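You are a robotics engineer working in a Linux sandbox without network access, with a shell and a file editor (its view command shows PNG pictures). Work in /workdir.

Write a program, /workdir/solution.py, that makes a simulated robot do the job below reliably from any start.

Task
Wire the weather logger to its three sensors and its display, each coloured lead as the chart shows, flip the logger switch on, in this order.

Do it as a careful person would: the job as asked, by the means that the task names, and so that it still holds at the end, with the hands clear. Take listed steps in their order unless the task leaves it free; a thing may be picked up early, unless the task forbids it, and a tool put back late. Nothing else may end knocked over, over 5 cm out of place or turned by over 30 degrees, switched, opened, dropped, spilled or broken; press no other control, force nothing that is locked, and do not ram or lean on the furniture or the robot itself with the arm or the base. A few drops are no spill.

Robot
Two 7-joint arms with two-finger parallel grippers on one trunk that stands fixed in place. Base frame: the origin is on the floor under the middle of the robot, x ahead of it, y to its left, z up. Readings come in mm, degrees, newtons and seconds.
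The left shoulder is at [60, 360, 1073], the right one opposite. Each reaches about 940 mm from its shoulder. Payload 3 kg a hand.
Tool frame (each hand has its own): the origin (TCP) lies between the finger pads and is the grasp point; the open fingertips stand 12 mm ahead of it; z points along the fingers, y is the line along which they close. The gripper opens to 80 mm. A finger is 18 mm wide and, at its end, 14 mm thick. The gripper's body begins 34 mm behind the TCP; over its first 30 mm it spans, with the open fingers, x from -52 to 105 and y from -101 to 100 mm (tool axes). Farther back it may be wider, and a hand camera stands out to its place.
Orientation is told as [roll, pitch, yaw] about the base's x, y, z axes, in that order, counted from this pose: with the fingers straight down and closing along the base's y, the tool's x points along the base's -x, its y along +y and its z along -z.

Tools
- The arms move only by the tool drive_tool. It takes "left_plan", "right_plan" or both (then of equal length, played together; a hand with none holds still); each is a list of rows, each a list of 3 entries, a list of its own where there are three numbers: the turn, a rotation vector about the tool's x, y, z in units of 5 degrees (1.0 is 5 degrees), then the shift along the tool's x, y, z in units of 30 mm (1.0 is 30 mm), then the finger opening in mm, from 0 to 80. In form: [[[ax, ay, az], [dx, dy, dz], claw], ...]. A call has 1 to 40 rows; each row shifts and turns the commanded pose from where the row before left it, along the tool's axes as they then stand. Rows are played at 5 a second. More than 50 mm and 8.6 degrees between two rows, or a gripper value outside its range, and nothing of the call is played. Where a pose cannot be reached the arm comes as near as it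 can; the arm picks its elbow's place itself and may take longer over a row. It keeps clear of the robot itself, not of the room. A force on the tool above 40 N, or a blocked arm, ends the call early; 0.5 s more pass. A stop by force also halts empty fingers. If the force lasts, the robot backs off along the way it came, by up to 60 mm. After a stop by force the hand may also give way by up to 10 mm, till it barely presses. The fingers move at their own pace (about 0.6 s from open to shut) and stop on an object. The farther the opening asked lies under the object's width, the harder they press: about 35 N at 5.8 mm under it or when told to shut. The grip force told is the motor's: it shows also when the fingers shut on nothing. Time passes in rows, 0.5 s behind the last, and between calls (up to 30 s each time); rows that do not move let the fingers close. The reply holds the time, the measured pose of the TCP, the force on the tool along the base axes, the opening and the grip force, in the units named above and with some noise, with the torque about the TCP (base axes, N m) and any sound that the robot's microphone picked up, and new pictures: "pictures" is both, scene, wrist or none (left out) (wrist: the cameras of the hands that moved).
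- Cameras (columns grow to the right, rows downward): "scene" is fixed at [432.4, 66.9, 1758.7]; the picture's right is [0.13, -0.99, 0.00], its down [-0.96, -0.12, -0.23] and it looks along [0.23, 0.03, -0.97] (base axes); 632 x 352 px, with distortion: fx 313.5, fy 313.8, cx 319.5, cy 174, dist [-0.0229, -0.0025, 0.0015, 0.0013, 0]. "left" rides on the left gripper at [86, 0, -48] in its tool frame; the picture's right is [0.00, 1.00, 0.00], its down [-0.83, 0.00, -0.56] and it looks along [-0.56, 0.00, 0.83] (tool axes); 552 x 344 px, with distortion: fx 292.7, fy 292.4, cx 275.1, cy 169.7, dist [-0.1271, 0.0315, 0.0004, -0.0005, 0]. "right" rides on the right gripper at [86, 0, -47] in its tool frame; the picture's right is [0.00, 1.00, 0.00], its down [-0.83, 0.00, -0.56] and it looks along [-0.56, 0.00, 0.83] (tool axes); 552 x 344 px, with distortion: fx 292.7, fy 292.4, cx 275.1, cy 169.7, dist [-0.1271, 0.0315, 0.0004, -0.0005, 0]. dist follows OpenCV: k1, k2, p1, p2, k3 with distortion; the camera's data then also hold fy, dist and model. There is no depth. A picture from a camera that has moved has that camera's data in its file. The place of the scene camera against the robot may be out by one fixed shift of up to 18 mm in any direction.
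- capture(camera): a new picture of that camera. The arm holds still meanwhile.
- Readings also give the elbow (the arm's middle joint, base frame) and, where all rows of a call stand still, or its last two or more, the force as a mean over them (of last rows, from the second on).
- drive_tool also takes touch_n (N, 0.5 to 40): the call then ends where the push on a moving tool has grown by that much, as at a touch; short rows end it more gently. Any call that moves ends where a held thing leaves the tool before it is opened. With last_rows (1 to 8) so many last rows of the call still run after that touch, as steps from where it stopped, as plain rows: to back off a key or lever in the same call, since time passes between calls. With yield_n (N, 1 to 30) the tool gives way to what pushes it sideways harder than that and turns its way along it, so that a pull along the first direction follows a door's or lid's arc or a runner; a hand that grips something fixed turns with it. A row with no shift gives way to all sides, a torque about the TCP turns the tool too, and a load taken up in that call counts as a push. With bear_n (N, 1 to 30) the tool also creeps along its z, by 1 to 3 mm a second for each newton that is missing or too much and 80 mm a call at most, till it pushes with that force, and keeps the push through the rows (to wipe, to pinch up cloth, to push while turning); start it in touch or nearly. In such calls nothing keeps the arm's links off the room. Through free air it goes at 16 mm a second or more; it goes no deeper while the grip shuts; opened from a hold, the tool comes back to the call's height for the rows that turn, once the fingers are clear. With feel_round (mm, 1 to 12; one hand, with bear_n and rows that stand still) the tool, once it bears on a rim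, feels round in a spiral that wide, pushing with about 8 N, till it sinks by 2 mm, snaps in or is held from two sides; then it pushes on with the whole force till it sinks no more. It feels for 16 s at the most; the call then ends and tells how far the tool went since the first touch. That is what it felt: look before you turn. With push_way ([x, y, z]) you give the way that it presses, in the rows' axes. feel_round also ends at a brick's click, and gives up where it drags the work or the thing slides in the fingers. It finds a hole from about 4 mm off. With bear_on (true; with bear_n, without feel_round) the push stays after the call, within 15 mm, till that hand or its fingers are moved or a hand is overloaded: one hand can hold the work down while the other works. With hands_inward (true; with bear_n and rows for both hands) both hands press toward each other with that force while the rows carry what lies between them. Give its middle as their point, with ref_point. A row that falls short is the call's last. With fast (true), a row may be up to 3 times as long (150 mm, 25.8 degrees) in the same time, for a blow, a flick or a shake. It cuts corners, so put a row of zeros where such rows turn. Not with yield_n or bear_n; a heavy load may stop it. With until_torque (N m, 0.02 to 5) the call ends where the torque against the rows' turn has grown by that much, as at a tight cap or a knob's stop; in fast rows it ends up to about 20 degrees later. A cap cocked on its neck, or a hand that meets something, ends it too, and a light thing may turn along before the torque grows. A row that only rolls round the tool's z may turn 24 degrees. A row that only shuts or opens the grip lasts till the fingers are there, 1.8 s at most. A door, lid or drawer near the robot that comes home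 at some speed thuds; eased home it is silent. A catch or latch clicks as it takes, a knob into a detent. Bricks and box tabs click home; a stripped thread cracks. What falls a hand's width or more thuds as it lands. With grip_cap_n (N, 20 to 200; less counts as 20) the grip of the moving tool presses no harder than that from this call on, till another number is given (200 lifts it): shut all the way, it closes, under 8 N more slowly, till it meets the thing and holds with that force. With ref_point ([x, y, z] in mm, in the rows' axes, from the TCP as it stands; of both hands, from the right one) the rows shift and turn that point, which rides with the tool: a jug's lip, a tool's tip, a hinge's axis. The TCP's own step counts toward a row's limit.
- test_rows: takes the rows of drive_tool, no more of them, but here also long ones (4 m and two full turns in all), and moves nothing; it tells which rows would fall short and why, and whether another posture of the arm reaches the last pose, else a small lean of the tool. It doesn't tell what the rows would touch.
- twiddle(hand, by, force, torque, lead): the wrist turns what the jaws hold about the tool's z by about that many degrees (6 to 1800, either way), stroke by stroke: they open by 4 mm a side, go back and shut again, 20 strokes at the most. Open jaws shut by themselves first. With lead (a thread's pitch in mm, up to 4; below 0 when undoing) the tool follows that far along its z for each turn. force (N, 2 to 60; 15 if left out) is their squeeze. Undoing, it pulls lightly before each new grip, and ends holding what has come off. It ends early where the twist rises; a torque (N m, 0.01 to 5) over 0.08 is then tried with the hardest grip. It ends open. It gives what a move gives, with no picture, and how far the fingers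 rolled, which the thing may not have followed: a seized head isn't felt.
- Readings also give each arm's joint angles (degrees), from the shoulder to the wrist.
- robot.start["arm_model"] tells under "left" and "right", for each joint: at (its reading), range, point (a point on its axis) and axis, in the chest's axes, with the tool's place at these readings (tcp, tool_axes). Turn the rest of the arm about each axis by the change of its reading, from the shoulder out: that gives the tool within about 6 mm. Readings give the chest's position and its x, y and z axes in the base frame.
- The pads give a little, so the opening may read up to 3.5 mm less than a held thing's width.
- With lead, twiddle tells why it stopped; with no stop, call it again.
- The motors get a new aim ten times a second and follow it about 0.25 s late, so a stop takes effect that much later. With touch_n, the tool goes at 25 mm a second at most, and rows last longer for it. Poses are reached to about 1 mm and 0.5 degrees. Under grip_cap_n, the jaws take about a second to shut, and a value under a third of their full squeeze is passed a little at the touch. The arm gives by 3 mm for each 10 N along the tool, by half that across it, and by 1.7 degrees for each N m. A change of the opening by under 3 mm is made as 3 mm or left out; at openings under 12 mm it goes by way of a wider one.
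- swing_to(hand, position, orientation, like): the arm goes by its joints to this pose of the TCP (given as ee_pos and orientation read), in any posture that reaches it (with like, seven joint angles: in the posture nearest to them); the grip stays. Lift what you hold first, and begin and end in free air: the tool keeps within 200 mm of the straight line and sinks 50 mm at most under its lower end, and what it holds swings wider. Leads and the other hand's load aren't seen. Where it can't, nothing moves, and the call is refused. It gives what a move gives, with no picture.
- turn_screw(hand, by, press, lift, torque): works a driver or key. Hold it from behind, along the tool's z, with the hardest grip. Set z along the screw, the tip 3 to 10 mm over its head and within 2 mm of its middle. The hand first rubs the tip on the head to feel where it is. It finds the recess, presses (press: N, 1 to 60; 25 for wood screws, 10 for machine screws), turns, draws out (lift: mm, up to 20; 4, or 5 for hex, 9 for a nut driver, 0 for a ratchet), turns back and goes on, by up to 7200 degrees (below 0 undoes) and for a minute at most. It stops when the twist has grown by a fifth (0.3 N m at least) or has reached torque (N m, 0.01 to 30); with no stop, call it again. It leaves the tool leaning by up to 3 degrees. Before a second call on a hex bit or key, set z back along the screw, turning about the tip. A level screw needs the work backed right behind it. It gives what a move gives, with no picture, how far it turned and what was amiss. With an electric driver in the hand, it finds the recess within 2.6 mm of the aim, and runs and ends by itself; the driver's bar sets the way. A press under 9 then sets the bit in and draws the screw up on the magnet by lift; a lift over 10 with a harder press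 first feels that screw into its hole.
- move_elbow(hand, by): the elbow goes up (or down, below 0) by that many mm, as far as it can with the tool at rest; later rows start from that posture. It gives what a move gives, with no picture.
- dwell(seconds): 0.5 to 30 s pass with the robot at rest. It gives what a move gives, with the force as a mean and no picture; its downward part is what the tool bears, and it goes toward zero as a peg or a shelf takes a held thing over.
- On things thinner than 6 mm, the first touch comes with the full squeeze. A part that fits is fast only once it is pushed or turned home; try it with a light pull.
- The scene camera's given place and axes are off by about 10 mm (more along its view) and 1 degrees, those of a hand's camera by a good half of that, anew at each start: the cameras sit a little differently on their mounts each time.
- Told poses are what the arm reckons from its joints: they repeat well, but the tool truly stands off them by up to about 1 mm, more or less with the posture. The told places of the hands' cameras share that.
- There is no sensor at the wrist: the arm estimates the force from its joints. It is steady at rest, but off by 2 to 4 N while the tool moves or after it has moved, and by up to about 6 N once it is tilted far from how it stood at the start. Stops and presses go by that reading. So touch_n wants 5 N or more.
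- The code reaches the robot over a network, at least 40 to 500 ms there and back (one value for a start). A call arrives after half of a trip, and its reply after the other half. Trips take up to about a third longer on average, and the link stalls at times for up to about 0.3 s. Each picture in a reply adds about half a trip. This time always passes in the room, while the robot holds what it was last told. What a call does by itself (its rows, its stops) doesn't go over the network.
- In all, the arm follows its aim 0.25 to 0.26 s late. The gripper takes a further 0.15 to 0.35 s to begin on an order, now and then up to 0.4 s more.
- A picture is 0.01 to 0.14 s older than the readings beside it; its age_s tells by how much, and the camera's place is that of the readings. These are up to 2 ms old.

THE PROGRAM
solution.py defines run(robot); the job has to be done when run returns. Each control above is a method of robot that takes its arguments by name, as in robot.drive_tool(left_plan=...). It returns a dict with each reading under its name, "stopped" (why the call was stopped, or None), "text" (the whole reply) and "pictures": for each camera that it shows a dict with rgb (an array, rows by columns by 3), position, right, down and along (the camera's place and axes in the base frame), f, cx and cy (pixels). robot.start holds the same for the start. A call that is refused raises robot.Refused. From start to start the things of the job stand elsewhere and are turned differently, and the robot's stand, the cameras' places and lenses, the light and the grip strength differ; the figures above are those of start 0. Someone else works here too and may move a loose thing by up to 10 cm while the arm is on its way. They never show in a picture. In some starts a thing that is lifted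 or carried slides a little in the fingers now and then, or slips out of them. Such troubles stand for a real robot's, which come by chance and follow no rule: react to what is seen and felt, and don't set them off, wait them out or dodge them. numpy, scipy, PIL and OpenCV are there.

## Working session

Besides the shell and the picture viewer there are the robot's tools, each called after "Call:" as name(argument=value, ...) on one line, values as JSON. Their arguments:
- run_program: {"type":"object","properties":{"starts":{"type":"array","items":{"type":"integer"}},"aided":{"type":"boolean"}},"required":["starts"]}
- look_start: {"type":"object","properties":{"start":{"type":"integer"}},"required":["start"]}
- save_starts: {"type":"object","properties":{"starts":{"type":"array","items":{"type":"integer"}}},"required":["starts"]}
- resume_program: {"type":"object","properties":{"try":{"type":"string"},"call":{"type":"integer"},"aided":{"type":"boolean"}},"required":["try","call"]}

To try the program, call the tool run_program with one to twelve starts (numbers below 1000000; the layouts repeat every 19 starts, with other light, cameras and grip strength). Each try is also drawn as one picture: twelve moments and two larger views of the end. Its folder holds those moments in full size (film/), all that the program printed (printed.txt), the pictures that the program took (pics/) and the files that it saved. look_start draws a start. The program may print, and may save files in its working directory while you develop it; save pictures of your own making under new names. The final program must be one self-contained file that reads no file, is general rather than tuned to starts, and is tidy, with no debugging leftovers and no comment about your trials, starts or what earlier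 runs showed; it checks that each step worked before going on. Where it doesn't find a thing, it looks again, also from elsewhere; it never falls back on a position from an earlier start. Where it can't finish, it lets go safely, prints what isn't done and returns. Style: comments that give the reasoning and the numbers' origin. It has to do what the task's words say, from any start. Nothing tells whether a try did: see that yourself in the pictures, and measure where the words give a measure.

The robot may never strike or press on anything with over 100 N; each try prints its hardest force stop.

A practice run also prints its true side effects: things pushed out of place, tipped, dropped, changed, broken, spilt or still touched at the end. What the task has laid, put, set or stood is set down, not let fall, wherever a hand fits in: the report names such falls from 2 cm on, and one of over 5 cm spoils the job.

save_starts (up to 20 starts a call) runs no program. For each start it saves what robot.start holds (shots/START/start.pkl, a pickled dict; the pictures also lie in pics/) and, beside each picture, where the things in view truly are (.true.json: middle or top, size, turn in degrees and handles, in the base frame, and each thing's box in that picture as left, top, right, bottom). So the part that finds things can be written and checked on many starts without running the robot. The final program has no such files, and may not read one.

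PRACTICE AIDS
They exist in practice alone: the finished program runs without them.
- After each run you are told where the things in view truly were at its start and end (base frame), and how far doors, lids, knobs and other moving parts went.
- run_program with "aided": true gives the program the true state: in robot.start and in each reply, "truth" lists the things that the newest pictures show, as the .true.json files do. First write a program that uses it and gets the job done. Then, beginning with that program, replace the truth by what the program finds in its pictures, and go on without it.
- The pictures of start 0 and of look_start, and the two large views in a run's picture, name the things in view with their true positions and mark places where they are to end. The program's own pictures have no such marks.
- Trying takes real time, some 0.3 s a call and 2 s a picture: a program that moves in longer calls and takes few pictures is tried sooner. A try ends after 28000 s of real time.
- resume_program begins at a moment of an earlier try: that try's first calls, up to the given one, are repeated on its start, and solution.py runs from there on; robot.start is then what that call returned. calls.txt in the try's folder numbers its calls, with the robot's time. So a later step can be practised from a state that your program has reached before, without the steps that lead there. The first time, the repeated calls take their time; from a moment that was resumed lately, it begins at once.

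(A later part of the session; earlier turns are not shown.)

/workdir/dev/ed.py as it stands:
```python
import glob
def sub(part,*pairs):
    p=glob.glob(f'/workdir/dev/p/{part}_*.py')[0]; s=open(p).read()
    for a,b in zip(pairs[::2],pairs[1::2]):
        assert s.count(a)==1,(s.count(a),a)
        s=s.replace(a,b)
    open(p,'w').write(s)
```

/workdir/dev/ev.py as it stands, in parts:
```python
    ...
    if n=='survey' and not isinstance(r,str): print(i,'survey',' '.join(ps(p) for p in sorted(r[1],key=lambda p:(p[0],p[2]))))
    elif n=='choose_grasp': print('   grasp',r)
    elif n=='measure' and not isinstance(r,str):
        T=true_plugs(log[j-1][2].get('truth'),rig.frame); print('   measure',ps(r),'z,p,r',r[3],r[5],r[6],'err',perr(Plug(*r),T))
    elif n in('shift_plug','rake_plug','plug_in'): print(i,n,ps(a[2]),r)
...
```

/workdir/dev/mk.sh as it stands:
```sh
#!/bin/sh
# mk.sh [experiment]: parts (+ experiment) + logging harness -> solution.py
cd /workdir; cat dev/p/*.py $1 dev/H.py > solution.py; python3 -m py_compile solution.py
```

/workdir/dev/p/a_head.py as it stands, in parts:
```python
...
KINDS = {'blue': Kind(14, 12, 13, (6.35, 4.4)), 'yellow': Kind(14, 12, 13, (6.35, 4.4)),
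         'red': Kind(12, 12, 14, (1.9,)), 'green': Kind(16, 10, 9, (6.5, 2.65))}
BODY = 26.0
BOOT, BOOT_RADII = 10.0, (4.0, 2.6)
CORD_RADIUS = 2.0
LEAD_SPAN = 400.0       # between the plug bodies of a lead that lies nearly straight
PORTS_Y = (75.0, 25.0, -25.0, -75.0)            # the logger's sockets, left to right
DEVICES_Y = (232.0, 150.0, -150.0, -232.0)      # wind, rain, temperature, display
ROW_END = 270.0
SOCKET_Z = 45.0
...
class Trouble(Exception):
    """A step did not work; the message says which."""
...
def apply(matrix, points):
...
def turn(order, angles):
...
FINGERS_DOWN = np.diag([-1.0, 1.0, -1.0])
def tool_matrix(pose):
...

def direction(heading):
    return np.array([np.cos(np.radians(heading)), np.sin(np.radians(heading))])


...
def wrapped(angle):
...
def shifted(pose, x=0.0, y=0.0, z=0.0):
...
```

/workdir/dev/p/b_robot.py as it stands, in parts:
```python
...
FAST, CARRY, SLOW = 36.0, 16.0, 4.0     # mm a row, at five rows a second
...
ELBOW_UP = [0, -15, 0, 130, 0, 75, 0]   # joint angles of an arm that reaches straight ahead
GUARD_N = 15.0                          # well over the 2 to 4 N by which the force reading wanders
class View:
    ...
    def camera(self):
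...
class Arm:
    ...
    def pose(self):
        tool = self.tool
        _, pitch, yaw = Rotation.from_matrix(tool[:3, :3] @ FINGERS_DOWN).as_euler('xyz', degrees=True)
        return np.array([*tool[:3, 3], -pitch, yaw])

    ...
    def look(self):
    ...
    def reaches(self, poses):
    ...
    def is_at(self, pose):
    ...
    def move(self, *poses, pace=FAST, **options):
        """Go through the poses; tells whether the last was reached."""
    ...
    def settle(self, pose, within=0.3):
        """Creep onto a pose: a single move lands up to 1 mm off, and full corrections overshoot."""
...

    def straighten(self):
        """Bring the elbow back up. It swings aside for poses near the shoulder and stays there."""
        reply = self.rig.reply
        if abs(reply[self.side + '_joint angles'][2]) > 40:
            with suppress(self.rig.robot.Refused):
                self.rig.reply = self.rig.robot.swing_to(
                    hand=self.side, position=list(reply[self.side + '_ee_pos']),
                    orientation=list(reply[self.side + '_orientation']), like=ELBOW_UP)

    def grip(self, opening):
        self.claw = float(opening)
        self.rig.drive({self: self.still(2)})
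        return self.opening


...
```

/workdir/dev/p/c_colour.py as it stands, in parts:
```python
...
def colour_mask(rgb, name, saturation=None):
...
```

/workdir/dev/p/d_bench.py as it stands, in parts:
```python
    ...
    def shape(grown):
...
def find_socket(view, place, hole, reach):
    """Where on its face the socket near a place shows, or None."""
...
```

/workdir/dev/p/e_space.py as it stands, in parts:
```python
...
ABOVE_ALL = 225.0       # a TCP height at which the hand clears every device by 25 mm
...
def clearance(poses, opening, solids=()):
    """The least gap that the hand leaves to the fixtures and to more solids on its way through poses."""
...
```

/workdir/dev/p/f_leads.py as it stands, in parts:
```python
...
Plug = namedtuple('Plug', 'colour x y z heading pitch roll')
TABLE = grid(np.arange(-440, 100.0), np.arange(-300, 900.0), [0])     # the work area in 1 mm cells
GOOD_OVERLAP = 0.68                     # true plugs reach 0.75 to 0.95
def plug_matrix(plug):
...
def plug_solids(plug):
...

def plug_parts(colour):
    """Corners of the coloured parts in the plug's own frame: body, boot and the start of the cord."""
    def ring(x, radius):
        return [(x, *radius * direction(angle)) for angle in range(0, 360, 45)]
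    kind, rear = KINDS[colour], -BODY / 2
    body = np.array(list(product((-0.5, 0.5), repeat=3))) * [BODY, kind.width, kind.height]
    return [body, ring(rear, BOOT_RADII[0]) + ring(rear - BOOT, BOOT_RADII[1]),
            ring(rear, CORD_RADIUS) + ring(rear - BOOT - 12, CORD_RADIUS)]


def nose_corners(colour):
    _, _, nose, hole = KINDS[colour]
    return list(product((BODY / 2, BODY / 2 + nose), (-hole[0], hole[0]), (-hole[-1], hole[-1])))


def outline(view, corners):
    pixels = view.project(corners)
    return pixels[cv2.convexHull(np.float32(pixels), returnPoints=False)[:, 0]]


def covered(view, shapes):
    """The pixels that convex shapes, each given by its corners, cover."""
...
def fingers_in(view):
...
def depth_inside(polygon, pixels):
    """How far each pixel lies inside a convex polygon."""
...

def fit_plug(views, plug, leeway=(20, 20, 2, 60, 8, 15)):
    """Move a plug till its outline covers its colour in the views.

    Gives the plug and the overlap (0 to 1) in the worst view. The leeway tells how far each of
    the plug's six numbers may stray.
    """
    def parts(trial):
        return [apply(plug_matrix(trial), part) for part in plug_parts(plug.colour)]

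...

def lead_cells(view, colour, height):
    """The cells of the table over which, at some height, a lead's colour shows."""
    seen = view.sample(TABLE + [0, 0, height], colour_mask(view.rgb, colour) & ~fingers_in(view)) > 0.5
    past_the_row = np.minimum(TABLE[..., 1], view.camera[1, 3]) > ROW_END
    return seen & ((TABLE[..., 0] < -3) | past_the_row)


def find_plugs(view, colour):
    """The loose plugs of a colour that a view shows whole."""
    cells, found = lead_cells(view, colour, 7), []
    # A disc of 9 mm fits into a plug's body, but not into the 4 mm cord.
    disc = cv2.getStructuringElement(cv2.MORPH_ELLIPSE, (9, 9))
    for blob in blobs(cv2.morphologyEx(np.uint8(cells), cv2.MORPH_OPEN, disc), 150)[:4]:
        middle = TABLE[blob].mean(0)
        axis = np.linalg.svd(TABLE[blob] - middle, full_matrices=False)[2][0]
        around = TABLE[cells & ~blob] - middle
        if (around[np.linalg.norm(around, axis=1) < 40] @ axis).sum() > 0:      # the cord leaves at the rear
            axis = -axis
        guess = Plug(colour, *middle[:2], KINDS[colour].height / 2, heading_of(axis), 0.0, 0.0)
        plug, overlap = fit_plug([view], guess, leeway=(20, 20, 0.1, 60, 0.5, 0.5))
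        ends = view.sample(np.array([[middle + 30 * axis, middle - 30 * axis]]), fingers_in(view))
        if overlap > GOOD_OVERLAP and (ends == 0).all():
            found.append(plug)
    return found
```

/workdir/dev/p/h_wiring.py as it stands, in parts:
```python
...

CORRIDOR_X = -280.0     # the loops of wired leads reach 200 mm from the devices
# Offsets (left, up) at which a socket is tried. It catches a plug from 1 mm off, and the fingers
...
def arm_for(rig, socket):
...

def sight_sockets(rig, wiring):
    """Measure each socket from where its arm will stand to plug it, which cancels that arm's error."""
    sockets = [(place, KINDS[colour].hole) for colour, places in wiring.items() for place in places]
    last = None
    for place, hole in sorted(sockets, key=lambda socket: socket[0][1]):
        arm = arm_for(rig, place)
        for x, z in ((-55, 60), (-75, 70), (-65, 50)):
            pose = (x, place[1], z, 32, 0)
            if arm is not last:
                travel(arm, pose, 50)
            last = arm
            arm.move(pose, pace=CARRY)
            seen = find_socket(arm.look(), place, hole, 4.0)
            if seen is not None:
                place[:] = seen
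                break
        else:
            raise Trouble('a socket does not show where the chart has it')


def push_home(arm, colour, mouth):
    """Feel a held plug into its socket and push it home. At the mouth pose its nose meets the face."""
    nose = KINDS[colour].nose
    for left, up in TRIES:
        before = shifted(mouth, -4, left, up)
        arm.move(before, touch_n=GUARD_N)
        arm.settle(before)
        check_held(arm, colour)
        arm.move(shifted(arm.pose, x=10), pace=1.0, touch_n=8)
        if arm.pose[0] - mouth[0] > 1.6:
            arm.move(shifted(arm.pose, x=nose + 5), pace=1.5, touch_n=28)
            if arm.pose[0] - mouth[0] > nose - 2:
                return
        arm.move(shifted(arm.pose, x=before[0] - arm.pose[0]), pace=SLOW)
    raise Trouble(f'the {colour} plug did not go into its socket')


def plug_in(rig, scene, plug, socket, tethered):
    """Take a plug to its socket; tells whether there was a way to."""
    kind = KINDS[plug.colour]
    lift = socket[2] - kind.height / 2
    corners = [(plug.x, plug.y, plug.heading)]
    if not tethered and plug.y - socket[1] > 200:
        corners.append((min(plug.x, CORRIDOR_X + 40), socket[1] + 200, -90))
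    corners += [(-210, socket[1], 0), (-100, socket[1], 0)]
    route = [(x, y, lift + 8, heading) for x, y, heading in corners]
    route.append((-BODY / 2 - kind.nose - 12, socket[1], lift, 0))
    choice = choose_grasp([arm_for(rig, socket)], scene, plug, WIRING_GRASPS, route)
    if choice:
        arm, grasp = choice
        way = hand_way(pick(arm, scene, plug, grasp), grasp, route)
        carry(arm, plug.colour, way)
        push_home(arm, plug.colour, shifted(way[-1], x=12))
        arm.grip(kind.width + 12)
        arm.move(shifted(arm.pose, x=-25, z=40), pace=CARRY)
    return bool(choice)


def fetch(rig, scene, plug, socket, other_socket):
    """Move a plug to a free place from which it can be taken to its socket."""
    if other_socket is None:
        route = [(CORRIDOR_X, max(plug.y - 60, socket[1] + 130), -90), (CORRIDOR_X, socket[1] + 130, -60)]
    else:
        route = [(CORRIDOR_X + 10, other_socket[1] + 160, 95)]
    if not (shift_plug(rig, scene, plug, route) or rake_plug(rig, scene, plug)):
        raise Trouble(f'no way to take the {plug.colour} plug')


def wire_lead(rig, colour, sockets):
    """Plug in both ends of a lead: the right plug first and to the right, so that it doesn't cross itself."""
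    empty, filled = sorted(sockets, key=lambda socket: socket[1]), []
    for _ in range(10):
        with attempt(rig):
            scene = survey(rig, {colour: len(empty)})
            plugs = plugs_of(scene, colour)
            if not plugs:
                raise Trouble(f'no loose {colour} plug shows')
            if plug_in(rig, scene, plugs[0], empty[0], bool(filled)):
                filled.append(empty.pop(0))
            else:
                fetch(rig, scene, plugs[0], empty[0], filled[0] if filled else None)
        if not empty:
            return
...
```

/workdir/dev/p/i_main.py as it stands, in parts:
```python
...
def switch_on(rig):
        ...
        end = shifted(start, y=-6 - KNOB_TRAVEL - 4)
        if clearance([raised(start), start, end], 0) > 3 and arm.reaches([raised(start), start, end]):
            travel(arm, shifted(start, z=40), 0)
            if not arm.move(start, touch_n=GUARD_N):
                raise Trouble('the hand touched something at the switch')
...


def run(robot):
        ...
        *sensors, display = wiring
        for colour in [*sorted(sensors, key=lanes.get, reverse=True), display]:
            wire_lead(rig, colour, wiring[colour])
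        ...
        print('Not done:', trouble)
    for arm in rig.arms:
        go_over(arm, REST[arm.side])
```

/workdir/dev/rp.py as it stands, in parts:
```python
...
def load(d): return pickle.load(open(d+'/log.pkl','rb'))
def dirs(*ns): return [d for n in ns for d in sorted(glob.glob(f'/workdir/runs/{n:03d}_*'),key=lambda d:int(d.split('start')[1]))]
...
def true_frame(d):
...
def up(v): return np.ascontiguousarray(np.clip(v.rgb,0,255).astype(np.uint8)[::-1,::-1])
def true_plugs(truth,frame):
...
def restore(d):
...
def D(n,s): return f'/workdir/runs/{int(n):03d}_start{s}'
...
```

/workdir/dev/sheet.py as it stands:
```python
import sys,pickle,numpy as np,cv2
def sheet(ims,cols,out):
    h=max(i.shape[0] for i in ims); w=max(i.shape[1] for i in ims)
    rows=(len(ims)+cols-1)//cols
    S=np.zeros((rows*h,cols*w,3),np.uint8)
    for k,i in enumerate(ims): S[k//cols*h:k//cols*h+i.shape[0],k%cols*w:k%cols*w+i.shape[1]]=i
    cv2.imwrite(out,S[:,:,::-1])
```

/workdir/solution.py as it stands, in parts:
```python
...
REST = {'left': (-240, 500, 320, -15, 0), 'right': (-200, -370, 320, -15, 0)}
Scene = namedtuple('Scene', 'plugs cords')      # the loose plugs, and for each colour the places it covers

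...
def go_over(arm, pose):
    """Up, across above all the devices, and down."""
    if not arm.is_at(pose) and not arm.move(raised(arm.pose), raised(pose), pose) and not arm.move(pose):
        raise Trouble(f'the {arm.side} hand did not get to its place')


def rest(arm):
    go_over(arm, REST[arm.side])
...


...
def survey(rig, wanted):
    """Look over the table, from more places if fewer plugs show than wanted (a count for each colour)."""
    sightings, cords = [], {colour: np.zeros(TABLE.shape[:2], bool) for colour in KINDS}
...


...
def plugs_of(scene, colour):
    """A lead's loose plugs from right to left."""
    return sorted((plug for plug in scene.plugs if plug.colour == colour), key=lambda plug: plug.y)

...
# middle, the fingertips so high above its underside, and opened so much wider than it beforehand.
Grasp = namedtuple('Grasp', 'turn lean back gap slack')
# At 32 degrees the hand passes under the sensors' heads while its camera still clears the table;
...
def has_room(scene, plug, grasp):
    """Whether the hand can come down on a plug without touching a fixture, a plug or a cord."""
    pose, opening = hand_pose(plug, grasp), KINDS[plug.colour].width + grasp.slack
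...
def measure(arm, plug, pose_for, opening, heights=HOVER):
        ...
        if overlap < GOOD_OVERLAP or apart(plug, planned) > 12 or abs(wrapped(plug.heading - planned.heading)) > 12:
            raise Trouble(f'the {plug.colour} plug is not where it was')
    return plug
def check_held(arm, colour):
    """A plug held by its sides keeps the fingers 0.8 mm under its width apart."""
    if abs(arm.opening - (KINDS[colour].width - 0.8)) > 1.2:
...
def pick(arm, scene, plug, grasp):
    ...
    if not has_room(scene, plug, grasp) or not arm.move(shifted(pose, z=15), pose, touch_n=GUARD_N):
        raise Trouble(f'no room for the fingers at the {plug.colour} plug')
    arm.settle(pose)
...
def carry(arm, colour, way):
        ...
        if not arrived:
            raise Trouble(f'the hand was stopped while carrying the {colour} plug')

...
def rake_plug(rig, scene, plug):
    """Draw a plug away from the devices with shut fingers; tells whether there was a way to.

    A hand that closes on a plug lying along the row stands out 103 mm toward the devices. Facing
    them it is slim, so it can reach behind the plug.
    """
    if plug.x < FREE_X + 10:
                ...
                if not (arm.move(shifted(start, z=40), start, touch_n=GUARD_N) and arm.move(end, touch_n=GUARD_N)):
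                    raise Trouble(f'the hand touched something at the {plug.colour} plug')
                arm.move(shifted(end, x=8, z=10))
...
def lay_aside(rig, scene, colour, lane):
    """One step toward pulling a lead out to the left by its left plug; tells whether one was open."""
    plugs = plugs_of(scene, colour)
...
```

```bash
cd /workdir; cat > dev/ins.py <<'E'
"""ins.py run [starts]: every probe: aim offsets, depth, force, true nose offset"""
from rp import *
np.set_printoptions(precision=1)
for d in ([D(sys.argv[1],s) for s in sys.argv[2:]] or dirs(int(sys.argv[1]))):
    log,ev,rig=restore(d); tf=true_frame(d)
    for n,i,a,r,j in [e for e in ev if e[0]=='push_home']:
        arm=getattr(rig,a[0]); c=a[1]; mouth=np.array(a[2]); sy=min(PORTS_Y+DEVICES_Y,key=lambda y:abs(y-mouth[1])); print(d[-7:],i,c,mouth[:3],r)
        for k in range(i,j):
            kw,rp_=log[k][1:3]
            if log[k][0]!='drive_tool' or 'settle' in log[k][3] or kw.get('touch_n') in (None,15): continue
            rig.reply=rp_; T=[t for t in true_plugs(rp_.get('truth'),tf) if t.colour==c and abs(t.y-sy)<20]
            s=''
            if T: t=T[0]; s=f'true tip x {t.x+13+KINDS[c].nose:.1f} y {t.y-sy:.1f} z {t.z-45:.1f} h {t.heading:.0f} p {t.pitch:.0f}'
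            print('    ',kw['touch_n'],(arm.pose-mouth)[:3],'F',arm.force,s,'stop' if rp_['stopped'] else '',rp_.get('heard') or '')
E
python3 dev/ins.py 10
```

```text
_start3 146 yellow [-34.   25.2  55.8] None
     8 [ 5.2 -0.1 -0.3] F [-4.   2.8 -0.6] true tip x 2.5 y 0.5 z 0.0 h 0 p 0  
     28 [16.  -0.6  0. ] F [-22.9   6.5   2.9] true tip x 12.5 y -0.5 z 0.0 h 0 p -1  snap
_start5 147 yellow [-34.   24.8  55.1] EXC the yellow plug did not go into its socket
     8 [-4.9  0.6  0.3] F [-1.6 -0.2 -0.8] true tip x -5.5 y 0.5 z 0.0 h 0 p 0  
     8 [2.7 0.9 0.5] F [-4.8 -2.6  0. ] true tip x 2.5 y 0.5 z 0.0 h 0 p 0  
     28 [2.7 0.9 0.5] F [-4.9 -2.7 -0.1] true tip x 2.5 y 0.5 z 0.0 h 0 p 0  
     8 [ 0.8  2.3 -2.4] F [-6.1  0.9 -0.4] true tip x 0.5 y 1.5 z -3.0 h 0 p 0  
     8 [1.3 1.2 0.6] F [-0.8 -1.3 -1.1] true tip x 0.5 y 0.5 z 0.0 h 0 p 0  
     8 [ 0.7  2.1 -0.2] F [-4.8  0.8 -1.6] true tip x 0.5 y 1.5 z -1.0 h 1 p 0  
     8 [-1.4  1.9  2.2] F [-0.8 -0.8  0.9] true tip x -1.5 y 1.5 z 2.0 h 0 p 0  
     8 [-2.8  0.7 -2.4] F [-1.2  0.1 -1.5] true tip x -3.5 y 0.5 z -3.0 h 0 p -1  
     8 [0.9 2.  1.2] F [-3.3  0.  -0.1] true tip x 0.5 y 1.5 z 1.0 h 0 p 0 stop 
     8 [-4.4  0.4  1.6] F [-2.3 -1.8 -1.2] true tip x -5.5 y 0.5 z 1.0 h 0 p 0  
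     8 [-2.1  2.6 -1.6] F [-1.9  0.3 -1.1] true tip x -2.5 y 2.5 z -2.0 h 0 p 0  
     8 [ 0.9  1.2 -1.9] F [-0.6 -0.5 -1.8] true tip x 0.5 y 0.5 z -2.0 h 0 p 0  
     8 [0.6 1.9 4.3] F [-3.5 -1.9  0.4] true tip x 0.5 y 1.5 z 4.0 h 0 p 0 stop 
     8 [ 0.8  0.8 -4.8] F [-8.5  1.3 -0.9] true tip x 0.5 y 0.5 z -5.0 h 0 p 0  
_start7 173 yellow [-34.   25.2  55.1] None
     8 [ 4.2 -0.8 -0. ] F [-4.3 -0.3 -0.4] true tip x 2.5 y -0.5 z 0.0 h 0 p 0  
     28 [14.2 -1.   0.3] F [-29.5   3.1   3.3] true tip x 12.5 y -0.5 z 0.0 h 0 p 0  snap
```

```bash
cd /workdir; python3 dev/calls.py 10 5 146 160 j; python3 - <<'E'
import pickle
for s,ks in ((5,(152,159)),(3,(151,152))):
  l=pickle.load(open(f'/workdir/runs/010_start{s}/log.pkl','rb'))
  for k in ks: print(k,l[k][1].get('touch_n'),{a:b for a,b in l[k][2].items() if not a.startswith(('left_','right_','chest','truth','text','pict'))},[t for t in l[k][2]['text'].split('\n') if not t.startswith(('left_','right_','chest','time'))])
E
```

```text
146 plug_in/carry l [-46.5  25.3  54.8  32.    0. ] F [-1.9 -0.8 -0.5] o 13.0   [  54   62  -14   66  157  -32 -112]
147 plug_in/push_home l [-38.1  25.4  54.8  32.    0. ] F [-1.7 -0.2 -1.2] o 13.0   [  54   64  -16   63  163  -33 -117]
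148 push_home/settle l [-38.1  25.2  55.   31.8  -0.2] F [-1.6  0.6 -0.8] o 13.0   [  54   63  -16   64  163  -32 -117]
149 push_home/settle l [-38.1  25.1  55.1  32.4   0.2] F [-3.3 -0.4 -1. ] o 13.0   [  55   64  -17   64  162  -32 -116]
150 push_home/settle l [-38.1  25.   55.1  32.4   0.2] F [-3.3 -0.5 -1. ] o 13.0   [  55   64  -17   64  162  -32 -116]
151 plug_in/push_home l [-38.9  25.4  55.4  32.5   0.1] F [-1.6 -0.2 -0.8] o 13.0   [  55   63  -17   64  162  -32 -116]
152 plug_in/push_home l [-38.5  26.2  55.1  32.4   0.2] F [-2.2 -0.4  0.2] o 13.0   [  55   63  -17   64  162  -32 -116]
153 plug_in/push_home l [-38.2  24.8  56.2  32.   -0.5] F [-1.   0.4 -1.4] o 13.0   [  54   63  -16   63  162  -33 -117]
154 push_home/settle l [-38.2  25.   56.1  31.8  -0.2] F [-1.1  0.3 -0.5] o 13.0   [  54   63  -15   64  162  -32 -117]
155 push_home/settle l [-37.6  25.4  56.8  32.5   0.1] F [-2.3  1.2 -1.2] o 13.0   [  55   63  -16   64  162  -32 -116]
156 push_home/settle l [-38.2  25.9  56.7  32.5   0.1] F [-1.4  1.3 -1.4] o 13.0   [  55   63  -17   64  162  -32 -116]
157 push_home/settle l [-38.7  25.3  55.8  32.    0. ] F [-2.1  0.1 -1.2] o 13.0   [  54   63  -16   63  162  -33 -116]
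158 plug_in/push_home l [-31.3  25.7  55.6  32.2  -0.3] F [-4.8 -2.6  0. ] o 13.0   [  53   64  -15   62  162  -32 -117]
159 plug_in/push_home l [-31.3  25.7  55.6  32.2  -0.3] F [-4.9 -2.7 -0.1] o 13.0   [  53   64  -15   62  162  -32 -117]
160 plug_in/push_home l [-37.3  27.   56.3  32.5   0. ] F [ 0.7  0.6 -2.9] o 13.0   [  54   63  -16   64  161  -32 -115]
152 None {'stopped': None, 'time': 296.4, "left joints allow a turn about the tool's z of": [100.0, -230.0]} ["left joints allow a turn about the tool's z of: [100.0, -230.0]"]
159 28 {'stopped': None, 'time': 306.6, 'left hand out of reach, approached as far as the arm can': 'row 1 (row 1: joint 5, 6 at its end (1 is at the shoulder); short by 3.0 mm and 1.0 degrees)', "left joints allow a turn about the tool's z of": [100.0, -230.0]} ['left hand out of reach, approached as far as the arm can: row 1 (row 1: joint 5, 6 at its end (1 is at the shoulder); short by 3.0 mm and 1.0 degrees)', "left joints allow a turn about the tool's z of: [100.0, -230.0]"]
151 8 {'stopped': None, 'time': 309.6, "left joints allow a turn about the tool's z of": [130.0, -240.0]} ["left joints allow a turn about the tool's z of: [130.0, -240.0]"]
152 28 {'stopped': None, 'time': 312.9, "left joints allow a turn about the tool's z of": [130.0, -240.0], 'heard': 'snap'} ["left joints allow a turn about the tool's z of: [130.0, -240.0]", 'heard: snap']
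```

```bash
cd /workdir; cat > dev/p/g_handling.py <<'E'
# ---------------------------------------------------------------- getting about and looking over the table

REST = {'left': (-240, 500, 320, -15, 0), 'right': (-200, -370, 320, -15, 0)}
FREE_X = -135.0         # this far from the devices the hand has room to turn any way
Scene = namedtuple('Scene', 'plugs cords')      # the loose plugs, and for each colour the places it covers


def raised(pose):
    return shifted(pose, z=max(0.0, ABOVE_ALL - pose[2]))


def leaning(pose, lean):
    return np.array([*pose[:3], lean, pose[4]])


def rest(arm):
    """Take a hand up and out of the other's way, and leave its arm in the same posture each time."""
    pose = REST[arm.side]
    if not arm.is_at(pose) and not arm.move(raised(arm.pose), pose):
        # A joint is at its end. A swing frees it, but needs room round the hand.
        arm.move(shifted(arm.pose, x=min(0.0, FREE_X - 40 - arm.pose[0])))
        arm.move(raised(arm.pose))
        if arm.pose[2] < 150:
            raise Trouble(f'the {arm.side} hand cannot rise')
    if not (arm.is_at(pose) and arm.elbow_is_up()):
        arm.swing(pose)


def way_in(arm, poses, opening):
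    """A way from rest to the first pose, after which the arm can follow the others; or None.

    Coming straight down near the shoulder may tip the elbow over, till a joint ends. The second
    way comes down farther out and then across, still above the leads.
    """
    outside = np.array([FREE_X - 15, 0.75 * REST[arm.side][1], 110, -25, 0])
    for way in ([raised(poses[0]), poses[0]], [outside, poses[0]]):
        if clearance([arm.pose, *way], opening) > 6 and arm.reaches([*way, *poses[1:]]):
            return way
    return None


def travel(arm, way, opening):
    arm.claw = float(opening)
    if not arm.move(*way) and not arm.move(way[-1], touch_n=GUARD_N):
        raise Trouble(f'the {arm.side} hand did not get to its place')


def survey(rig, wanted):
    """Look over the table, from more places if fewer plugs show than wanted (a count for each colour)."""
    sightings, cords = [], {colour: np.zeros(TABLE.shape[:2], bool) for colour in KINDS}
    for x, left_y, right_y in ((-240, 500, 0), (-190, 330, -120), (-290, 620, 110)):
        views = []
        for arm, y in zip(rig.arms, (left_y, right_y)):
            travel(arm, [(x, y, *REST[arm.side][2:])], arm.claw)
            views.append(arm.look())
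            rest(arm)
        for view, colour in product(views, KINDS):
            cords[colour] |= lead_cells(view, colour, CORD_RADIUS)
            sightings += [(abs(plug.y - view.camera[1, 3]), plug) for plug in find_plugs(view, colour)]
        plugs = []
        for _, plug in sorted(sightings):       # the view from nearest overhead counts
            if all(other.colour != plug.colour or apart(other, plug) > BODY for other in plugs):
                plugs.append(plug)
        if all(sum(plug.colour == colour for plug in plugs) >= count for colour, count in wanted.items()):
            break
    return Scene(plugs, {colour: TABLE[cells] for colour, cells in cords.items()})


def apart(one, other):
    return np.hypot(one.x - other.x, one.y - other.y)


def plugs_of(scene, colour):
    """A lead's loose plugs from right to left."""
    return sorted((plug for plug in scene.plugs if plug.colour == colour), key=lambda plug: plug.y)


def solids_round(scene, plug):
    return [solid for other in scene.plugs if other.colour != plug.colour or apart(other, plug) > BODY
            for solid in plug_solids(other)]


@contextmanager
def attempt(rig):
    """A step that may fail. Either way it ends with the hands empty and at rest, ready to look again."""
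    try:
        yield
    except (Trouble, rig.robot.Refused) as trouble:
        print('Setback:', trouble)
    for arm in rig.arms:
        put_down(arm)
        rest(arm)


# ---------------------------------------------------------------- moving plugs

# How the hand holds a plug: turned from its heading, leaning, with the TCP so far behind the body's
# middle, the fingertips so high above the table, and opened so much wider than it beforehand.
Grasp = namedtuple('Grasp', 'turn lean back gap slack')
# At 32 degrees the hand passes under the sensors' heads while its camera still clears the table;
# 8 mm back leaves the fingers clear of the device when the plug is home.
WIRING_GRASPS = [Grasp(0, 32, 8, 1.4, slack) for slack in (12, 7)]
# Just to move a plug any hold will do; at 5 mm the fingertips stay above a cord that lies beside it.
MOVING_GRASPS = [Grasp(turn_by, lean, 0, gap, slack)
                 for lean, gap, slack in ((0, 1.5, 12), (30, 1.5, 12), (0, 5.0, 7)) for turn_by in (0, 180)]
LIFT = 22.0             # enough to pass over another plug
# A place on a plug's route. The wrist turns best with the hand upright, so a route may ask for that.
Stop = namedtuple('Stop', 'x y heading lift upright', defaults=(LIFT, False))


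def hand_pose(x, y, heading, grasp):
    """Where the hand holds a plug that lies on the table."""
    lean = np.radians(grasp.lean)
    tip = 9 * np.sin(lean) + 12 * np.cos(lean)      # how far the fingers' lowest edge is under the TCP
    return np.array([*([x, y] - grasp.back * direction(heading)), grasp.gap + tip, grasp.lean,
                     wrapped(heading + grasp.turn)])


def hand_way(grasp, route):
    return [leaning(shifted(hand_pose(*stop[:3], grasp), z=stop.lift), 0 if stop.upright else grasp.lean)
            for stop in route]


def descent(plug, grasp):
    """The upright pose from which a plug is measured, a pose just over it, and the grasp itself."""
    pose = hand_pose(plug.x, plug.y, plug.heading, grasp)
    return [leaning(shifted(pose, z=80), 0), shifted(pose, z=25), pose]


def has_room(scene, plug, grasp):
    """Whether the hand can come down on a plug without touching a fixture, a plug or a cord."""
    poses, opening = descent(plug, grasp), KINDS[plug.colour].width + grasp.slack
    cords = np.concatenate([cells for colour, cells in scene.cords.items() if colour != plug.colour])
    along, across, _ = np.abs((cords - poses[-1][:3]) @ turn('z', plug.heading)).T
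    if grasp.gap < 2 * CORD_RADIUS and ((along < 11) & (across < opening / 2 + 15)).sum() > 8:
        return False
    return clearance(poses, opening, solids_round(scene, plug)) > 3.0


def choose_grasp(arms, scene, plug, grasps, route):
    """The first arm, grasp and way in by which a plug can be taken along a route; or None."""
    for grasp in grasps:
        poses, opening = descent(plug, grasp) + hand_way(grasp, route), KINDS[plug.colour].width + grasp.slack
        headings = np.array(poses)[:, 4]
        wraps = np.abs(headings).max() > 176 or np.abs(np.diff(headings)).max() > 180
        if wraps or not has_room(scene, plug, grasp) or clearance(poses[2:], opening) < 3.0:
            continue
        for arm in arms:
            way = way_in(arm, poses, opening)
            if way:
                return arm, grasp, way
    return None


def measure(arm, plug):
    """A plug as it shows from close by. It may have been moved while the hand was on its way."""
    seen, overlap = fit_plug(arm.look(), plug)
    if overlap < GOOD_OVERLAP or apart(seen, plug) > 12 or abs(wrapped(seen.heading - plug.heading)) > 12:
        raise Trouble(f'the {plug.colour} plug is not where it was')
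    return seen


def check_held(arm, colour):
    """A plug held by its sides keeps the fingers 0.8 mm under its width apart."""
    if abs(arm.opening - (KINDS[colour].width - 0.8)) > 1.2:
        raise Trouble(f'the {colour} plug is not in the fingers (opening {arm.opening:.1f} mm)')


def pick(scene, plug, arm, grasp, way):
    travel(arm, way, KINDS[plug.colour].width + grasp.slack)
    plug = measure(arm, plug)
    _, over, pose = descent(plug, grasp)
    if not (has_room(scene, plug, grasp) and arm.move(over, pace=CARRY) and arm.move(pose, touch_n=GUARD_N)):
        raise Trouble(f'no room for the fingers at the {plug.colour} plug')
    if grasp in WIRING_GRASPS:
        arm.settle(pose)
    arm.grip(0)
    check_held(arm, plug.colour)
    return arm.pose - pose


def carry(arm, colour, way):
    for pose in way:
        arrived = arm.move(pose, pace=CARRY)
        check_held(arm, colour)
        if not arrived and not arm.move(pose, touch_n=GUARD_N):
            raise Trouble(f'the hand was stopped while carrying the {colour} plug')


def put_down(arm):
    """Lay down what the hand holds, if anything, away from the devices."""
    if arm.claw == 0 and arm.opening > 3:
        x, y, z, lean, heading = arm.pose
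        if x > FREE_X and y < ROW_END and z > SOCKET_Z:
            arm.move((FREE_X + 15, y, z, lean, heading), touch_n=2 * GUARD_N)
        low = hand_pose(*arm.pose[[0, 1, 4]], Grasp(0, lean, 0, 2.0, 0))
        arm.move(low, touch_n=GUARD_N)
        arm.grip(arm.opening + 9)
        arm.move(shifted(arm.pose, z=30), pace=CARRY)


def shift_plug(rig, scene, plug, route):
    """Lay a plug down at the end of a route; tells whether there was a way to."""
    route = [Stop(plug.x, plug.y, plug.heading), *route]
    arms = rig.arms if plug.y + route[-1].y > 0 else rig.arms[::-1]
    choice = choose_grasp(arms, scene, plug, MOVING_GRASPS, route)
    if choice:
        arm, grasp, _ = choice
        pick(scene, plug, *choice)
        carry(arm, plug.colour, hand_way(grasp, route))
        put_down(arm)
    return bool(choice)


def rake_way(plug, lean, behind):
    """Poses to look at a plug, to come down behind it, and to draw it out."""
    start = hand_pose(plug.x + behind, plug.y, 0, Grasp(0, lean, 0, 4.5, 0))
    end = hand_pose(FREE_X + 12, plug.y, 0, Grasp(0, 10, 0, 4.5, 0))
    return [np.array([-85, plug.y, 100, 0, 0]), shifted(start, x=-20, z=35), shifted(start, z=12), start, end]


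def rake_plug(rig, scene, plug):
    """Draw a plug away from the devices with shut fingers; tells whether there was a way to.

    A hand that closes on a plug lying along the row stands out 103 mm toward the devices. Facing
    them it is slim, so it can reach behind the plug.
    """
    if plug.x < FREE_X + 10:
        return False
    for style, arm in product(((10, 21), (24, 19), (33, 15)), rig.arms if plug.y > 0 else rig.arms[::-1]):
        poses = rake_way(plug, *style)
        if clearance(poses, 0) < 2.5 or clearance(poses[2:4], 0, solids_round(scene, plug)) < 1:
            continue
        way = way_in(arm, poses, 0)
        if way:
            travel(arm, way, 0)
            _, near, *stroke = rake_way(measure(arm, plug), *style)
            if not (arm.move(near, pace=CARRY) and arm.move(*stroke, touch_n=GUARD_N)):
                raise Trouble(f'the hand touched something at the {plug.colour} plug')
            arm.move(shifted(arm.pose, x=8, z=10))
            return True
    return False


LANES_X = (-285.0, -220.0, -155.0, -90.0)       # 65 mm apart, which leaves room for the fingers
ASIDE_Y = ROW_END + 110.0                       # where the trailing plug of a lead laid aside ends


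def lay_aside(rig, scene, colour, lane):
    """One step toward pulling a lead out to the left by its left plug; tells whether one was open."""
    plugs = plugs_of(scene, colour)
    if len(plugs) < 2:
        return False
    left = plugs[-1]
    route = [Stop(min(left.x, lane), max(left.y, ASIDE_Y), 90), Stop(lane, ASIDE_Y + LEAD_SPAN, 90)]
    return shift_plug(rig, scene, left, route) or rake_plug(rig, scene, left)


def clear_front(rig):
    """Lay the leads side by side on the bare table left of the devices.

    Where they lie at first, the loops of wired leads would cover the plugs of the others.
    """
    lanes = {}
    for _ in range(16):
        with attempt(rig):
            scene = survey(rig, dict.fromkeys(KINDS, 2))
            if not lanes:
                outer_first = sorted(KINDS, key=lambda c: np.mean([p.x for p in plugs_of(scene, c)] or [0]))
                lanes = dict(zip(outer_first, LANES_X))
            waiting = [colour for colour in lanes if any(plug.y < ROW_END for plug in plugs_of(scene, colour))]
            if not any(lay_aside(rig, scene, colour, lanes[colour]) for colour in waiting):
                return


E
cd dev; python3 - <<'E'
from ed import sub
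import re
s=open('p/b_robot.py').read(); old=s[s.index('    def straighten'):s.index('    def grip(self')]
sub('b',old,'''    def elbow_is_up(self):
        return np.abs(np.subtract(self.rig.reply[self.side + '_joint angles'], ELBOW_UP)).max() < 40

    def swing(self, pose):
        """Go to a pose in free air by the joints, and end with the elbow up."""
        tool = self.rig.frame @ tool_matrix(pose)
        self.rig.reply = self.rig.robot.swing_to(hand=self.side, position=tool[:3, 3].tolist(),
                                                 orientation=orientation_of(tool).tolist(), like=ELBOW_UP)

''',"Rotation.from_matrix(tool[:3, :3] @ FINGERS_DOWN).as_euler('xyz', degrees=True)","orientation_of(tool)")
sub('a','def direction(','''def orientation_of(tool):
    return Rotation.from_matrix(tool[:3, :3] @ FINGERS_DOWN).as_euler('xyz', degrees=True)


def direction(''')
s=open('p/f_leads.py').read(); old=s[s.index('def fit_plug'):s.index('def lead_cells')]
sub('f',old,'''def fit_plug(view, plug, free=('x', 'y', 'heading'), ignore=False):
    """Move a plug in the free ways till its outline covers its colour; gives it and the overlap (0 to 1)."""
    def moved(values):
        return plug._replace(**dict(zip(free, values)))

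    def cover(values):
        place = plug_matrix(moved(values))
        *parts, nose = [depth_inside(outline(view, apply(place, part)), pixels) for part in shapes]
        inside = np.max(parts, 0)
        if nose_in_front:
            inside = np.minimum(inside, -nose)
        return expit((inside + values[-1]) / soft)      # the last value takes up the mask's own bias

    shapes, mask = plug_parts(plug.colour), np.float32(colour_mask(view.rgb, plug.colour))
    nose_in_front = apply(np.linalg.inv(plug_matrix(plug)), view.camera[:3, 3])[0] > BODY / 2
    values = np.array([*(getattr(plug, name) for name in free), 0.0])
    for soft, margin in ((2.0, 16), (0.6, 6)):          # in pixels: first a wide catch, then sharp
        near = covered(view, [apply(plug_matrix(moved(values)), part) for part in shapes[:2]])
        near = ndimage.binary_dilation(near, iterations=margin) & ~(fingers_in(view) | ignore)
        if not near.any():
            return plug, 0.0
        pixels, seen = np.argwhere(near)[:, ::-1], ndimage.gaussian_filter(mask, 1.6 * soft)[near]
        values = least_squares(lambda v: np.append(cover(v) - seen, 2 * v[-1]), values, max_nfev=20).x
    model, seen = cover(values) > 0.5, seen > 0.5
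    return moved(values), (model & seen).sum() / ((model | seen).sum() + 1.0)


''',"fit_plug([view], guess, leeway=(20, 20, 0.1, 60, 0.5, 0.5))","fit_plug(view, guess)",
s[s.index('def plug_parts'):s.index('def outline')],'''def plug_parts(colour):
    """Corners in the plug's own frame of its body, its boot, the start of its cord, and its metal nose."""
    def ring(x, radius):
        return [(x, *radius * direction(angle)) for angle in range(0, 360, 45)]

    def box(rear, front, half_width, half_height):
        return list(product((rear, front), (-half_width, half_width), (-half_height, half_height)))

    kind, end = KINDS[colour], BODY / 2
    return [box(-end, end, kind.width / 2, kind.height / 2),
            ring(-end, BOOT_RADII[0]) + ring(-end - BOOT, BOOT_RADII[1]),
            ring(-end, CORD_RADIUS) + ring(-end - BOOT - 12, CORD_RADIUS),
            box(end, end + kind.nose, kind.hole[0], kind.hole[-1])]


''')
s=open('p/h_wiring.py').read()
sub('h',s[s.index('def sight_sockets'):s.index('def push_home')],'''def sight_sockets(rig, wiring):
    """Measure each socket from where its arm will stand to plug it, which cancels that arm's error."""
    sockets = [(place, KINDS[colour].hole) for colour, places in wiring.items() for place in places]
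    for arm in rig.arms:
        own = sorted((s for s in sockets if arm_for(rig, s[0]) is arm), key=lambda socket: abs(socket[0][1]))
        travel(arm, [(FREE_X, own[0][0][1], 110, 0, 0)], 50)
        for place, hole in own:
            for x, z in ((-55, 60), (-70, 70), (-60, 50)):
                arm.move((x, place[1], z, 32, 0), pace=CARRY)
                seen = find_socket(arm.look(), place, hole, 4.0)
                if seen is not None:
                    place[:] = seen
                    break
            else:
                raise Trouble('a socket does not show where the chart has it')
        rest(arm)


''',s[s.index('def plug_in'):s.index('def wire_lead')],'''def plug_in(rig, scene, plug, socket, tethered):
    """Take a plug to its socket; tells whether there was a way to."""
    kind = KINDS[plug.colour]
    y, level = socket[1], socket[2] - kind.height / 2
    route = [Stop(plug.x, plug.y, plug.heading), Stop(plug.x, plug.y, plug.heading, level, True)]
    if not tethered and plug.y > y + 250:       # round the loops of the wired leads
        route.append(Stop(CORRIDOR_X, y + 200, -90, level, True))
    route += [Stop(CORRIDOR_X + 50, y, 0, level, True), Stop(-80, y, 0, level), Stop(-BODY / 2, y, 0, level)]
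    choice = choose_grasp([arm_for(rig, socket)], scene, plug, WIRING_GRASPS, route)
    if choice:
        arm, grasp, _ = choice
        *way, home = hand_way(grasp, route)
        off = pick(scene, plug, *choice)
        mouth = shifted(home, x=-kind.nose, z=off[2])
        carry(arm, plug.colour, [*way, shifted(mouth, x=-12)])
        arm.look()
        push_home(arm, plug.colour, mouth)
        arm.grip(kind.width + 12)
        arm.move(shifted(arm.pose, x=-25, z=40), pace=CARRY)
        arm.move((-75, y, 125, 5, 0), pace=CARRY)
        arm.look()
    return bool(choice)


def fetch(rig, scene, plug, socket, other_socket):
    """Move a plug to a free place from which it can be taken to its socket."""
    if other_socket is None:
        route = [Stop(CORRIDOR_X, socket[1] + 90, -50)]
        if plug.y > ROW_END and plug.x > FREE_X - 50:
            route.insert(0, Stop(CORRIDOR_X, plug.y - 60, -90))
    else:
        route = [Stop(CORRIDOR_X, other_socket[1] + 160, 95)]
    if not (shift_plug(rig, scene, plug, route) or rake_plug(rig, scene, plug)):
        raise Trouble(f'no way to take the {plug.colour} plug')


''',"CORRIDOR_X = -280.0","CORRIDOR_X = -270.0")
sub('i','''        if clearance([raised(start), start, end], 0) > 3 and arm.reaches([raised(start), start, end]):
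            travel(arm, shifted(start, z=40), 0)
''','''        way = way_in(arm, [shifted(start, z=40), start, end], 0)
        if way and clearance([start, end], 0) > 3:
            travel(arm, way, 0)
''','''        sight_sockets(rig, wiring)
        lanes = clear_front(rig)
''','''        for arm in rig.arms:
            rest(arm)
        sight_sockets(rig, wiring)
        clear_front(rig)
''',"sorted(sensors, key=lanes.get, reverse=True)","sorted(sensors, key=lambda c: (np.ptp(wiring[c][:, 1]).round(-2), wiring[c][0, 1]))",
"        go_over(arm, REST[arm.side])","        rest(arm)")
E
cd ..; sed -i "s/print('   grasp',r)/print('   grasp',r and r[:2])/; s/,'z,p,r',r\[3\],r\[5\],r\[6\]//" dev/ev.py; dev/mk.sh; cd dev; python3 - <<'E'
from rp import *
for y in PORTS_Y+DEVICES_Y: print(y,round(clearance([np.array([-21,y,55.2,32,0])],28),1),end='; ')
for x in (-35,-45,-55,-70):
  for y in (160,200,232): print(x,y,[round(clearance(rake_way(Plug('green',x,y,5,90,0,0),*s),0),1) for s in ((10, 21), (24, 19), (33, 15))])
E
```

```text
75.0 7.0; 25.0 7.0; -25.0 7.0; -75.0 7.0; 232.0 7.0; 150.0 2.7; -150.0 3.7; -232.0 7.0; -35 160 [np.float64(0.0), np.float64(0.0), np.float64(0.5)]
-35 200 [np.float64(0.0), np.float64(2.9), np.float64(5.9)]
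-35 232 [np.float64(0.0), np.float64(0.5), np.float64(0.5)]
-45 160 [np.float64(0.0), np.float64(0.0), np.float64(5.4)]
-45 200 [np.float64(0.0), np.float64(7.3), np.float64(8.8)]
-45 232 [np.float64(0.0), np.float64(4.2), np.float64(5.4)]
-55 160 [np.float64(0.0), np.float64(7.8), np.float64(10.5)]
-55 200 [np.float64(0.0), np.float64(10.3), np.float64(12.6)]
-55 232 [np.float64(0.0), np.float64(7.8), np.float64(10.5)]
-70 160 [np.float64(5.8), np.float64(15.9), np.float64(19.8)]
-70 200 [np.float64(5.8), np.float64(17.4), np.float64(20.9)]
-70 232 [np.float64(5.8), np.float64(15.9), np.float64(19.2)]
```

```bash
cd /workdir/dev; python3 - <<'E'
from ed import sub
sub('g',"clearance(poses[2:], opening) < 3.0","clearance(poses[2:], opening) < 2.0",
"def rake_way(plug, lean, behind):","def rake_way(plug, lean, behind, gap):","Grasp(0, lean, 0, 4.5, 0)","Grasp(0, lean, 0, gap, 0)",
"product(((10, 21), (24, 19), (33, 15)), rig","product(RAKES, rig",
"LIFT = 22.0 ","# Lean, distance behind the plug and height of the shut fingertips; the last passes over a screw tab.\nRAKES = ((10, 21, 4.0), (24, 19, 4.0), (33, 15, 4.0), (33, 14, 6.6))\nLIFT = 22.0 ")
E
cd ..; dev/mk.sh
```

```text
(no output)
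```

Call:
run_program(starts=[3,5,7,9], aided=true)

```text
start 3: the program ran to its end; ended at 939 s after 489 calls; force stops 0; side effects: none; picture: runs/011_start3/film.png
truly, at the start (base frame, mm): blue lead middle [422.0, 26.0, 733.0]; blue plug middle [475.0, 222.0, 736.0], turned -15.0 degrees; blue plug middle [370.0, -171.0, 736.0], turned 165.0 degrees; red lead middle [503.0, 10.0, 733.0]; red plug middle [516.0, 213.0, 736.0], turned -4.0 degrees; red plug middle [489.0, -194.0, 736.0], turned 176.0 degrees; yellow lead middle [557.0, 79.0, 733.0]; yellow plug middle [555.0, 282.0, 736.0], turned 0.0 degrees; yellow plug middle [558.0, -125.0, 736.0], turned -180.0 degrees; green lead middle [598.0, 50.0, 733.0]; green plug middle [598.0, 252.0, 735.0], turned 0.0 degrees; green plug middle [598.0, -151.0, 735.0], turned 180.0 degrees; logger switch middle [677.0, -10.0, 815.0], slid to 0.0 (shut 0.0, open 22.0)
truly, at the end (base frame, mm): blue lead middle [532.0, 147.0, 752.0]; blue plug middle [638.0, 182.0, 775.0], turned -90.0 degrees; blue plug middle [638.0, 107.0, 775.0], turned -90.0 degrees; red lead middle [534.0, -76.0, 752.0]; red plug middle [639.0, -43.0, 775.0], turned -90.0 degrees; red plug middle [639.0, -118.0, 775.0], turned -90.0 degrees; yellow lead middle [542.0, 156.0, 758.0]; yellow plug middle [638.0, 264.0, 775.0], turned -90.0 degrees; yellow plug middle [638.0, 57.0, 775.0], turned -90.0 degrees; green lead middle [542.0, -103.0, 758.0]; green plug middle [636.0, 8.0, 775.0], turned -90.0 degrees; green plug middle [636.0, -200.0, 775.0], turned -90.0 degrees; logger switch middle [677.0, -32.0, 815.0], slid to 22.0 (shut 0.0, open 22.0)
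truly, parts that move: logger switch slides from 0 (shut) to 22 (open) mm: 0 at the start, 0 to 22 on the way, 22 at the end

start 5: the program ran to its end; ended at 944 s after 517 calls; force stops 0; side effects: none; picture: runs/011_start5/film.png
truly, at the start (base frame, mm): blue lead middle [466.0, -47.0, 733.0]; blue plug middle [450.0, 156.0, 736.0], turned 4.0 degrees; blue plug middle [481.0, -250.0, 736.0], turned -176.0 degrees; red lead middle [513.0, -82.0, 733.0]; red plug middle [513.0, 122.0, 736.0], turned 0.0 degrees; red plug middle [513.0, -286.0, 736.0], turned -180.0 degrees; yellow lead middle [555.0, -68.0, 733.0]; yellow plug middle [559.0, 135.0, 736.0], turned -1.0 degrees; yellow plug middle [551.0, -272.0, 736.0], turned 179.0 degrees; green lead middle [599.0, -41.0, 733.0]; green plug middle [604.0, 160.0, 735.0], turned -2.0 degrees; green plug middle [593.0, -242.0, 735.0], turned 178.0 degrees; logger switch middle [677.0, -110.0, 815.0], slid to 0.0 (shut 0.0, open 22.0)
truly, at the end (base frame, mm): blue lead middle [532.0, 46.0, 753.0]; blue plug middle [638.0, 82.0, 775.0], turned -90.0 degrees; blue plug middle [638.0, 7.0, 775.0], turned -90.0 degrees; red lead middle [534.0, -177.0, 752.0]; red plug middle [639.0, -143.0, 775.0], turned -90.0 degrees; red plug middle [639.0, -218.0, 775.0], turned -90.0 degrees; yellow lead middle [542.0, 55.0, 758.0]; yellow plug middle [638.0, 164.0, 775.0], turned -90.0 degrees; yellow plug middle [638.0, -43.0, 775.0], turned -90.0 degrees; green lead middle [543.0, -204.0, 758.0]; green plug middle [636.0, -93.0, 775.0], turned -90.0 degrees; green plug middle [637.0, -300.0, 775.0], turned -90.0 degrees; logger switch middle [677.0, -132.0, 815.0], slid to 22.0 (shut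 0.0, open 22.0)
truly, parts that move: logger switch slides from 0 (shut) to 22 (open) mm: 0 at the start, 0 to 22 on the way, 22 at the end
Setback: the blue plug is not in the fingers (opening 0.0 mm)
Setback: the green plug is not in the fingers (opening 0.0 mm)

start 7: the program ran to its end; ended at 903 s after 461 calls; force stops 0; side effects: none; picture: runs/011_start7/film.png
truly, at the start (base frame, mm): blue lead middle [557.0, 77.0, 733.0]; blue plug middle [545.0, 280.0, 736.0], turned 3.0 degrees; blue plug middle [569.0, -127.0, 736.0], turned -177.0 degrees; red lead middle [599.0, 136.0, 733.0]; red plug middle [592.0, 340.0, 736.0], turned 2.0 degrees; red plug middle [606.0, -67.0, 736.0], turned -178.0 degrees; yellow lead middle [652.0, 96.0, 733.0]; yellow plug middle [652.0, 300.0, 736.0], turned 0.0 degrees; yellow plug middle [652.0, -107.0, 736.0], turned -180.0 degrees; green lead middle [691.0, 76.0, 733.0]; green plug middle [683.0, 278.0, 735.0], turned 2.0 degrees; green plug middle [697.0, -125.0, 735.0], turned -178.0 degrees; logger switch middle [777.0, 40.0, 815.0], slid to 0.0 (shut 0.0, open 22.0)
truly, at the end (base frame, mm): blue lead middle [632.0, 197.0, 753.0]; blue plug middle [738.0, 232.0, 775.0], turned -90.0 degrees; blue plug middle [738.0, 157.0, 775.0], turned -90.0 degrees; red lead middle [634.0, -27.0, 752.0]; red plug middle [739.0, 7.0, 775.0], turned -90.0 degrees; red plug middle [739.0, -68.0, 775.0], turned -90.0 degrees; yellow lead middle [642.0, 205.0, 758.0]; yellow plug middle [738.0, 314.0, 775.0], turned -90.0 degrees; yellow plug middle [738.0, 107.0, 775.0], turned -90.0 degrees; green lead middle [642.0, -53.0, 758.0]; green plug middle [736.0, 57.0, 775.0], turned -90.0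 degrees; green plug middle [737.0, -150.0, 775.0], turned -90.0 degrees; logger switch middle [777.0, 18.0, 815.0], slid to 22.0 (shut 0.0, open 22.0)
truly, parts that move: logger switch slides from 0 (shut) to 22 (open) mm: 0 at the start, 0 to 22 on the way, 22 at the end

start 9: the program ran to its end; ended at 865 s after 459 calls; force stops 0; side effects: none; picture: runs/011_start9/film.png
truly, at the start (base frame, mm): blue lead middle [451.0, 134.0, 733.0]; blue plug middle [452.0, 338.0, 736.0], turned 0.0 degrees; blue plug middle [450.0, -69.0, 736.0], turned 180.0 degrees; red lead middle [507.0, 100.0, 733.0]; red plug middle [505.0, 304.0, 736.0], turned 0.0 degrees; red plug middle [509.0, -104.0, 736.0], turned -180.0 degrees; yellow lead middle [554.0, 66.0, 733.0]; yellow plug middle [560.0, 270.0, 736.0], turned -2.0 degrees; yellow plug middle [548.0, -137.0, 736.0], turned 178.0 degrees; green lead middle [595.0, 51.0, 733.0]; green plug middle [604.0, 252.0, 735.0], turned -3.0 degrees; green plug middle [585.0, -151.0, 735.0], turned 177.0 degrees; logger switch middle [677.0, 40.0, 815.0], slid to 0.0 (shut 0.0, open 22.0)
truly, at the end (base frame, mm): blue lead middle [532.0, 196.0, 753.0]; blue plug middle [638.0, 233.0, 775.0], turned -90.0 degrees; blue plug middle [638.0, 157.0, 775.0], turned -90.0 degrees; red lead middle [534.0, -27.0, 752.0]; red plug middle [639.0, 7.0, 775.0], turned -90.0 degrees; red plug middle [639.0, -68.0, 775.0], turned -90.0 degrees; yellow lead middle [542.0, 206.0, 758.0]; yellow plug middle [638.0, 314.0, 775.0], turned -90.0 degrees; yellow plug middle [638.0, 107.0, 775.0], turned -90.0 degrees; green lead middle [542.0, -53.0, 758.0]; green plug middle [636.0, 57.0, 775.0], turned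 -90.0 degrees; green plug middle [637.0, -150.0, 775.0], turned -90.0 degrees; logger switch middle [677.0, 18.0, 815.0], slid to 22.0 (shut 0.0, open 22.0)
truly, parts that move: logger switch slides from 0 (shut) to 22 (open) mm: 0 at the start, 0 to 22 on the way, 22 at the end
```

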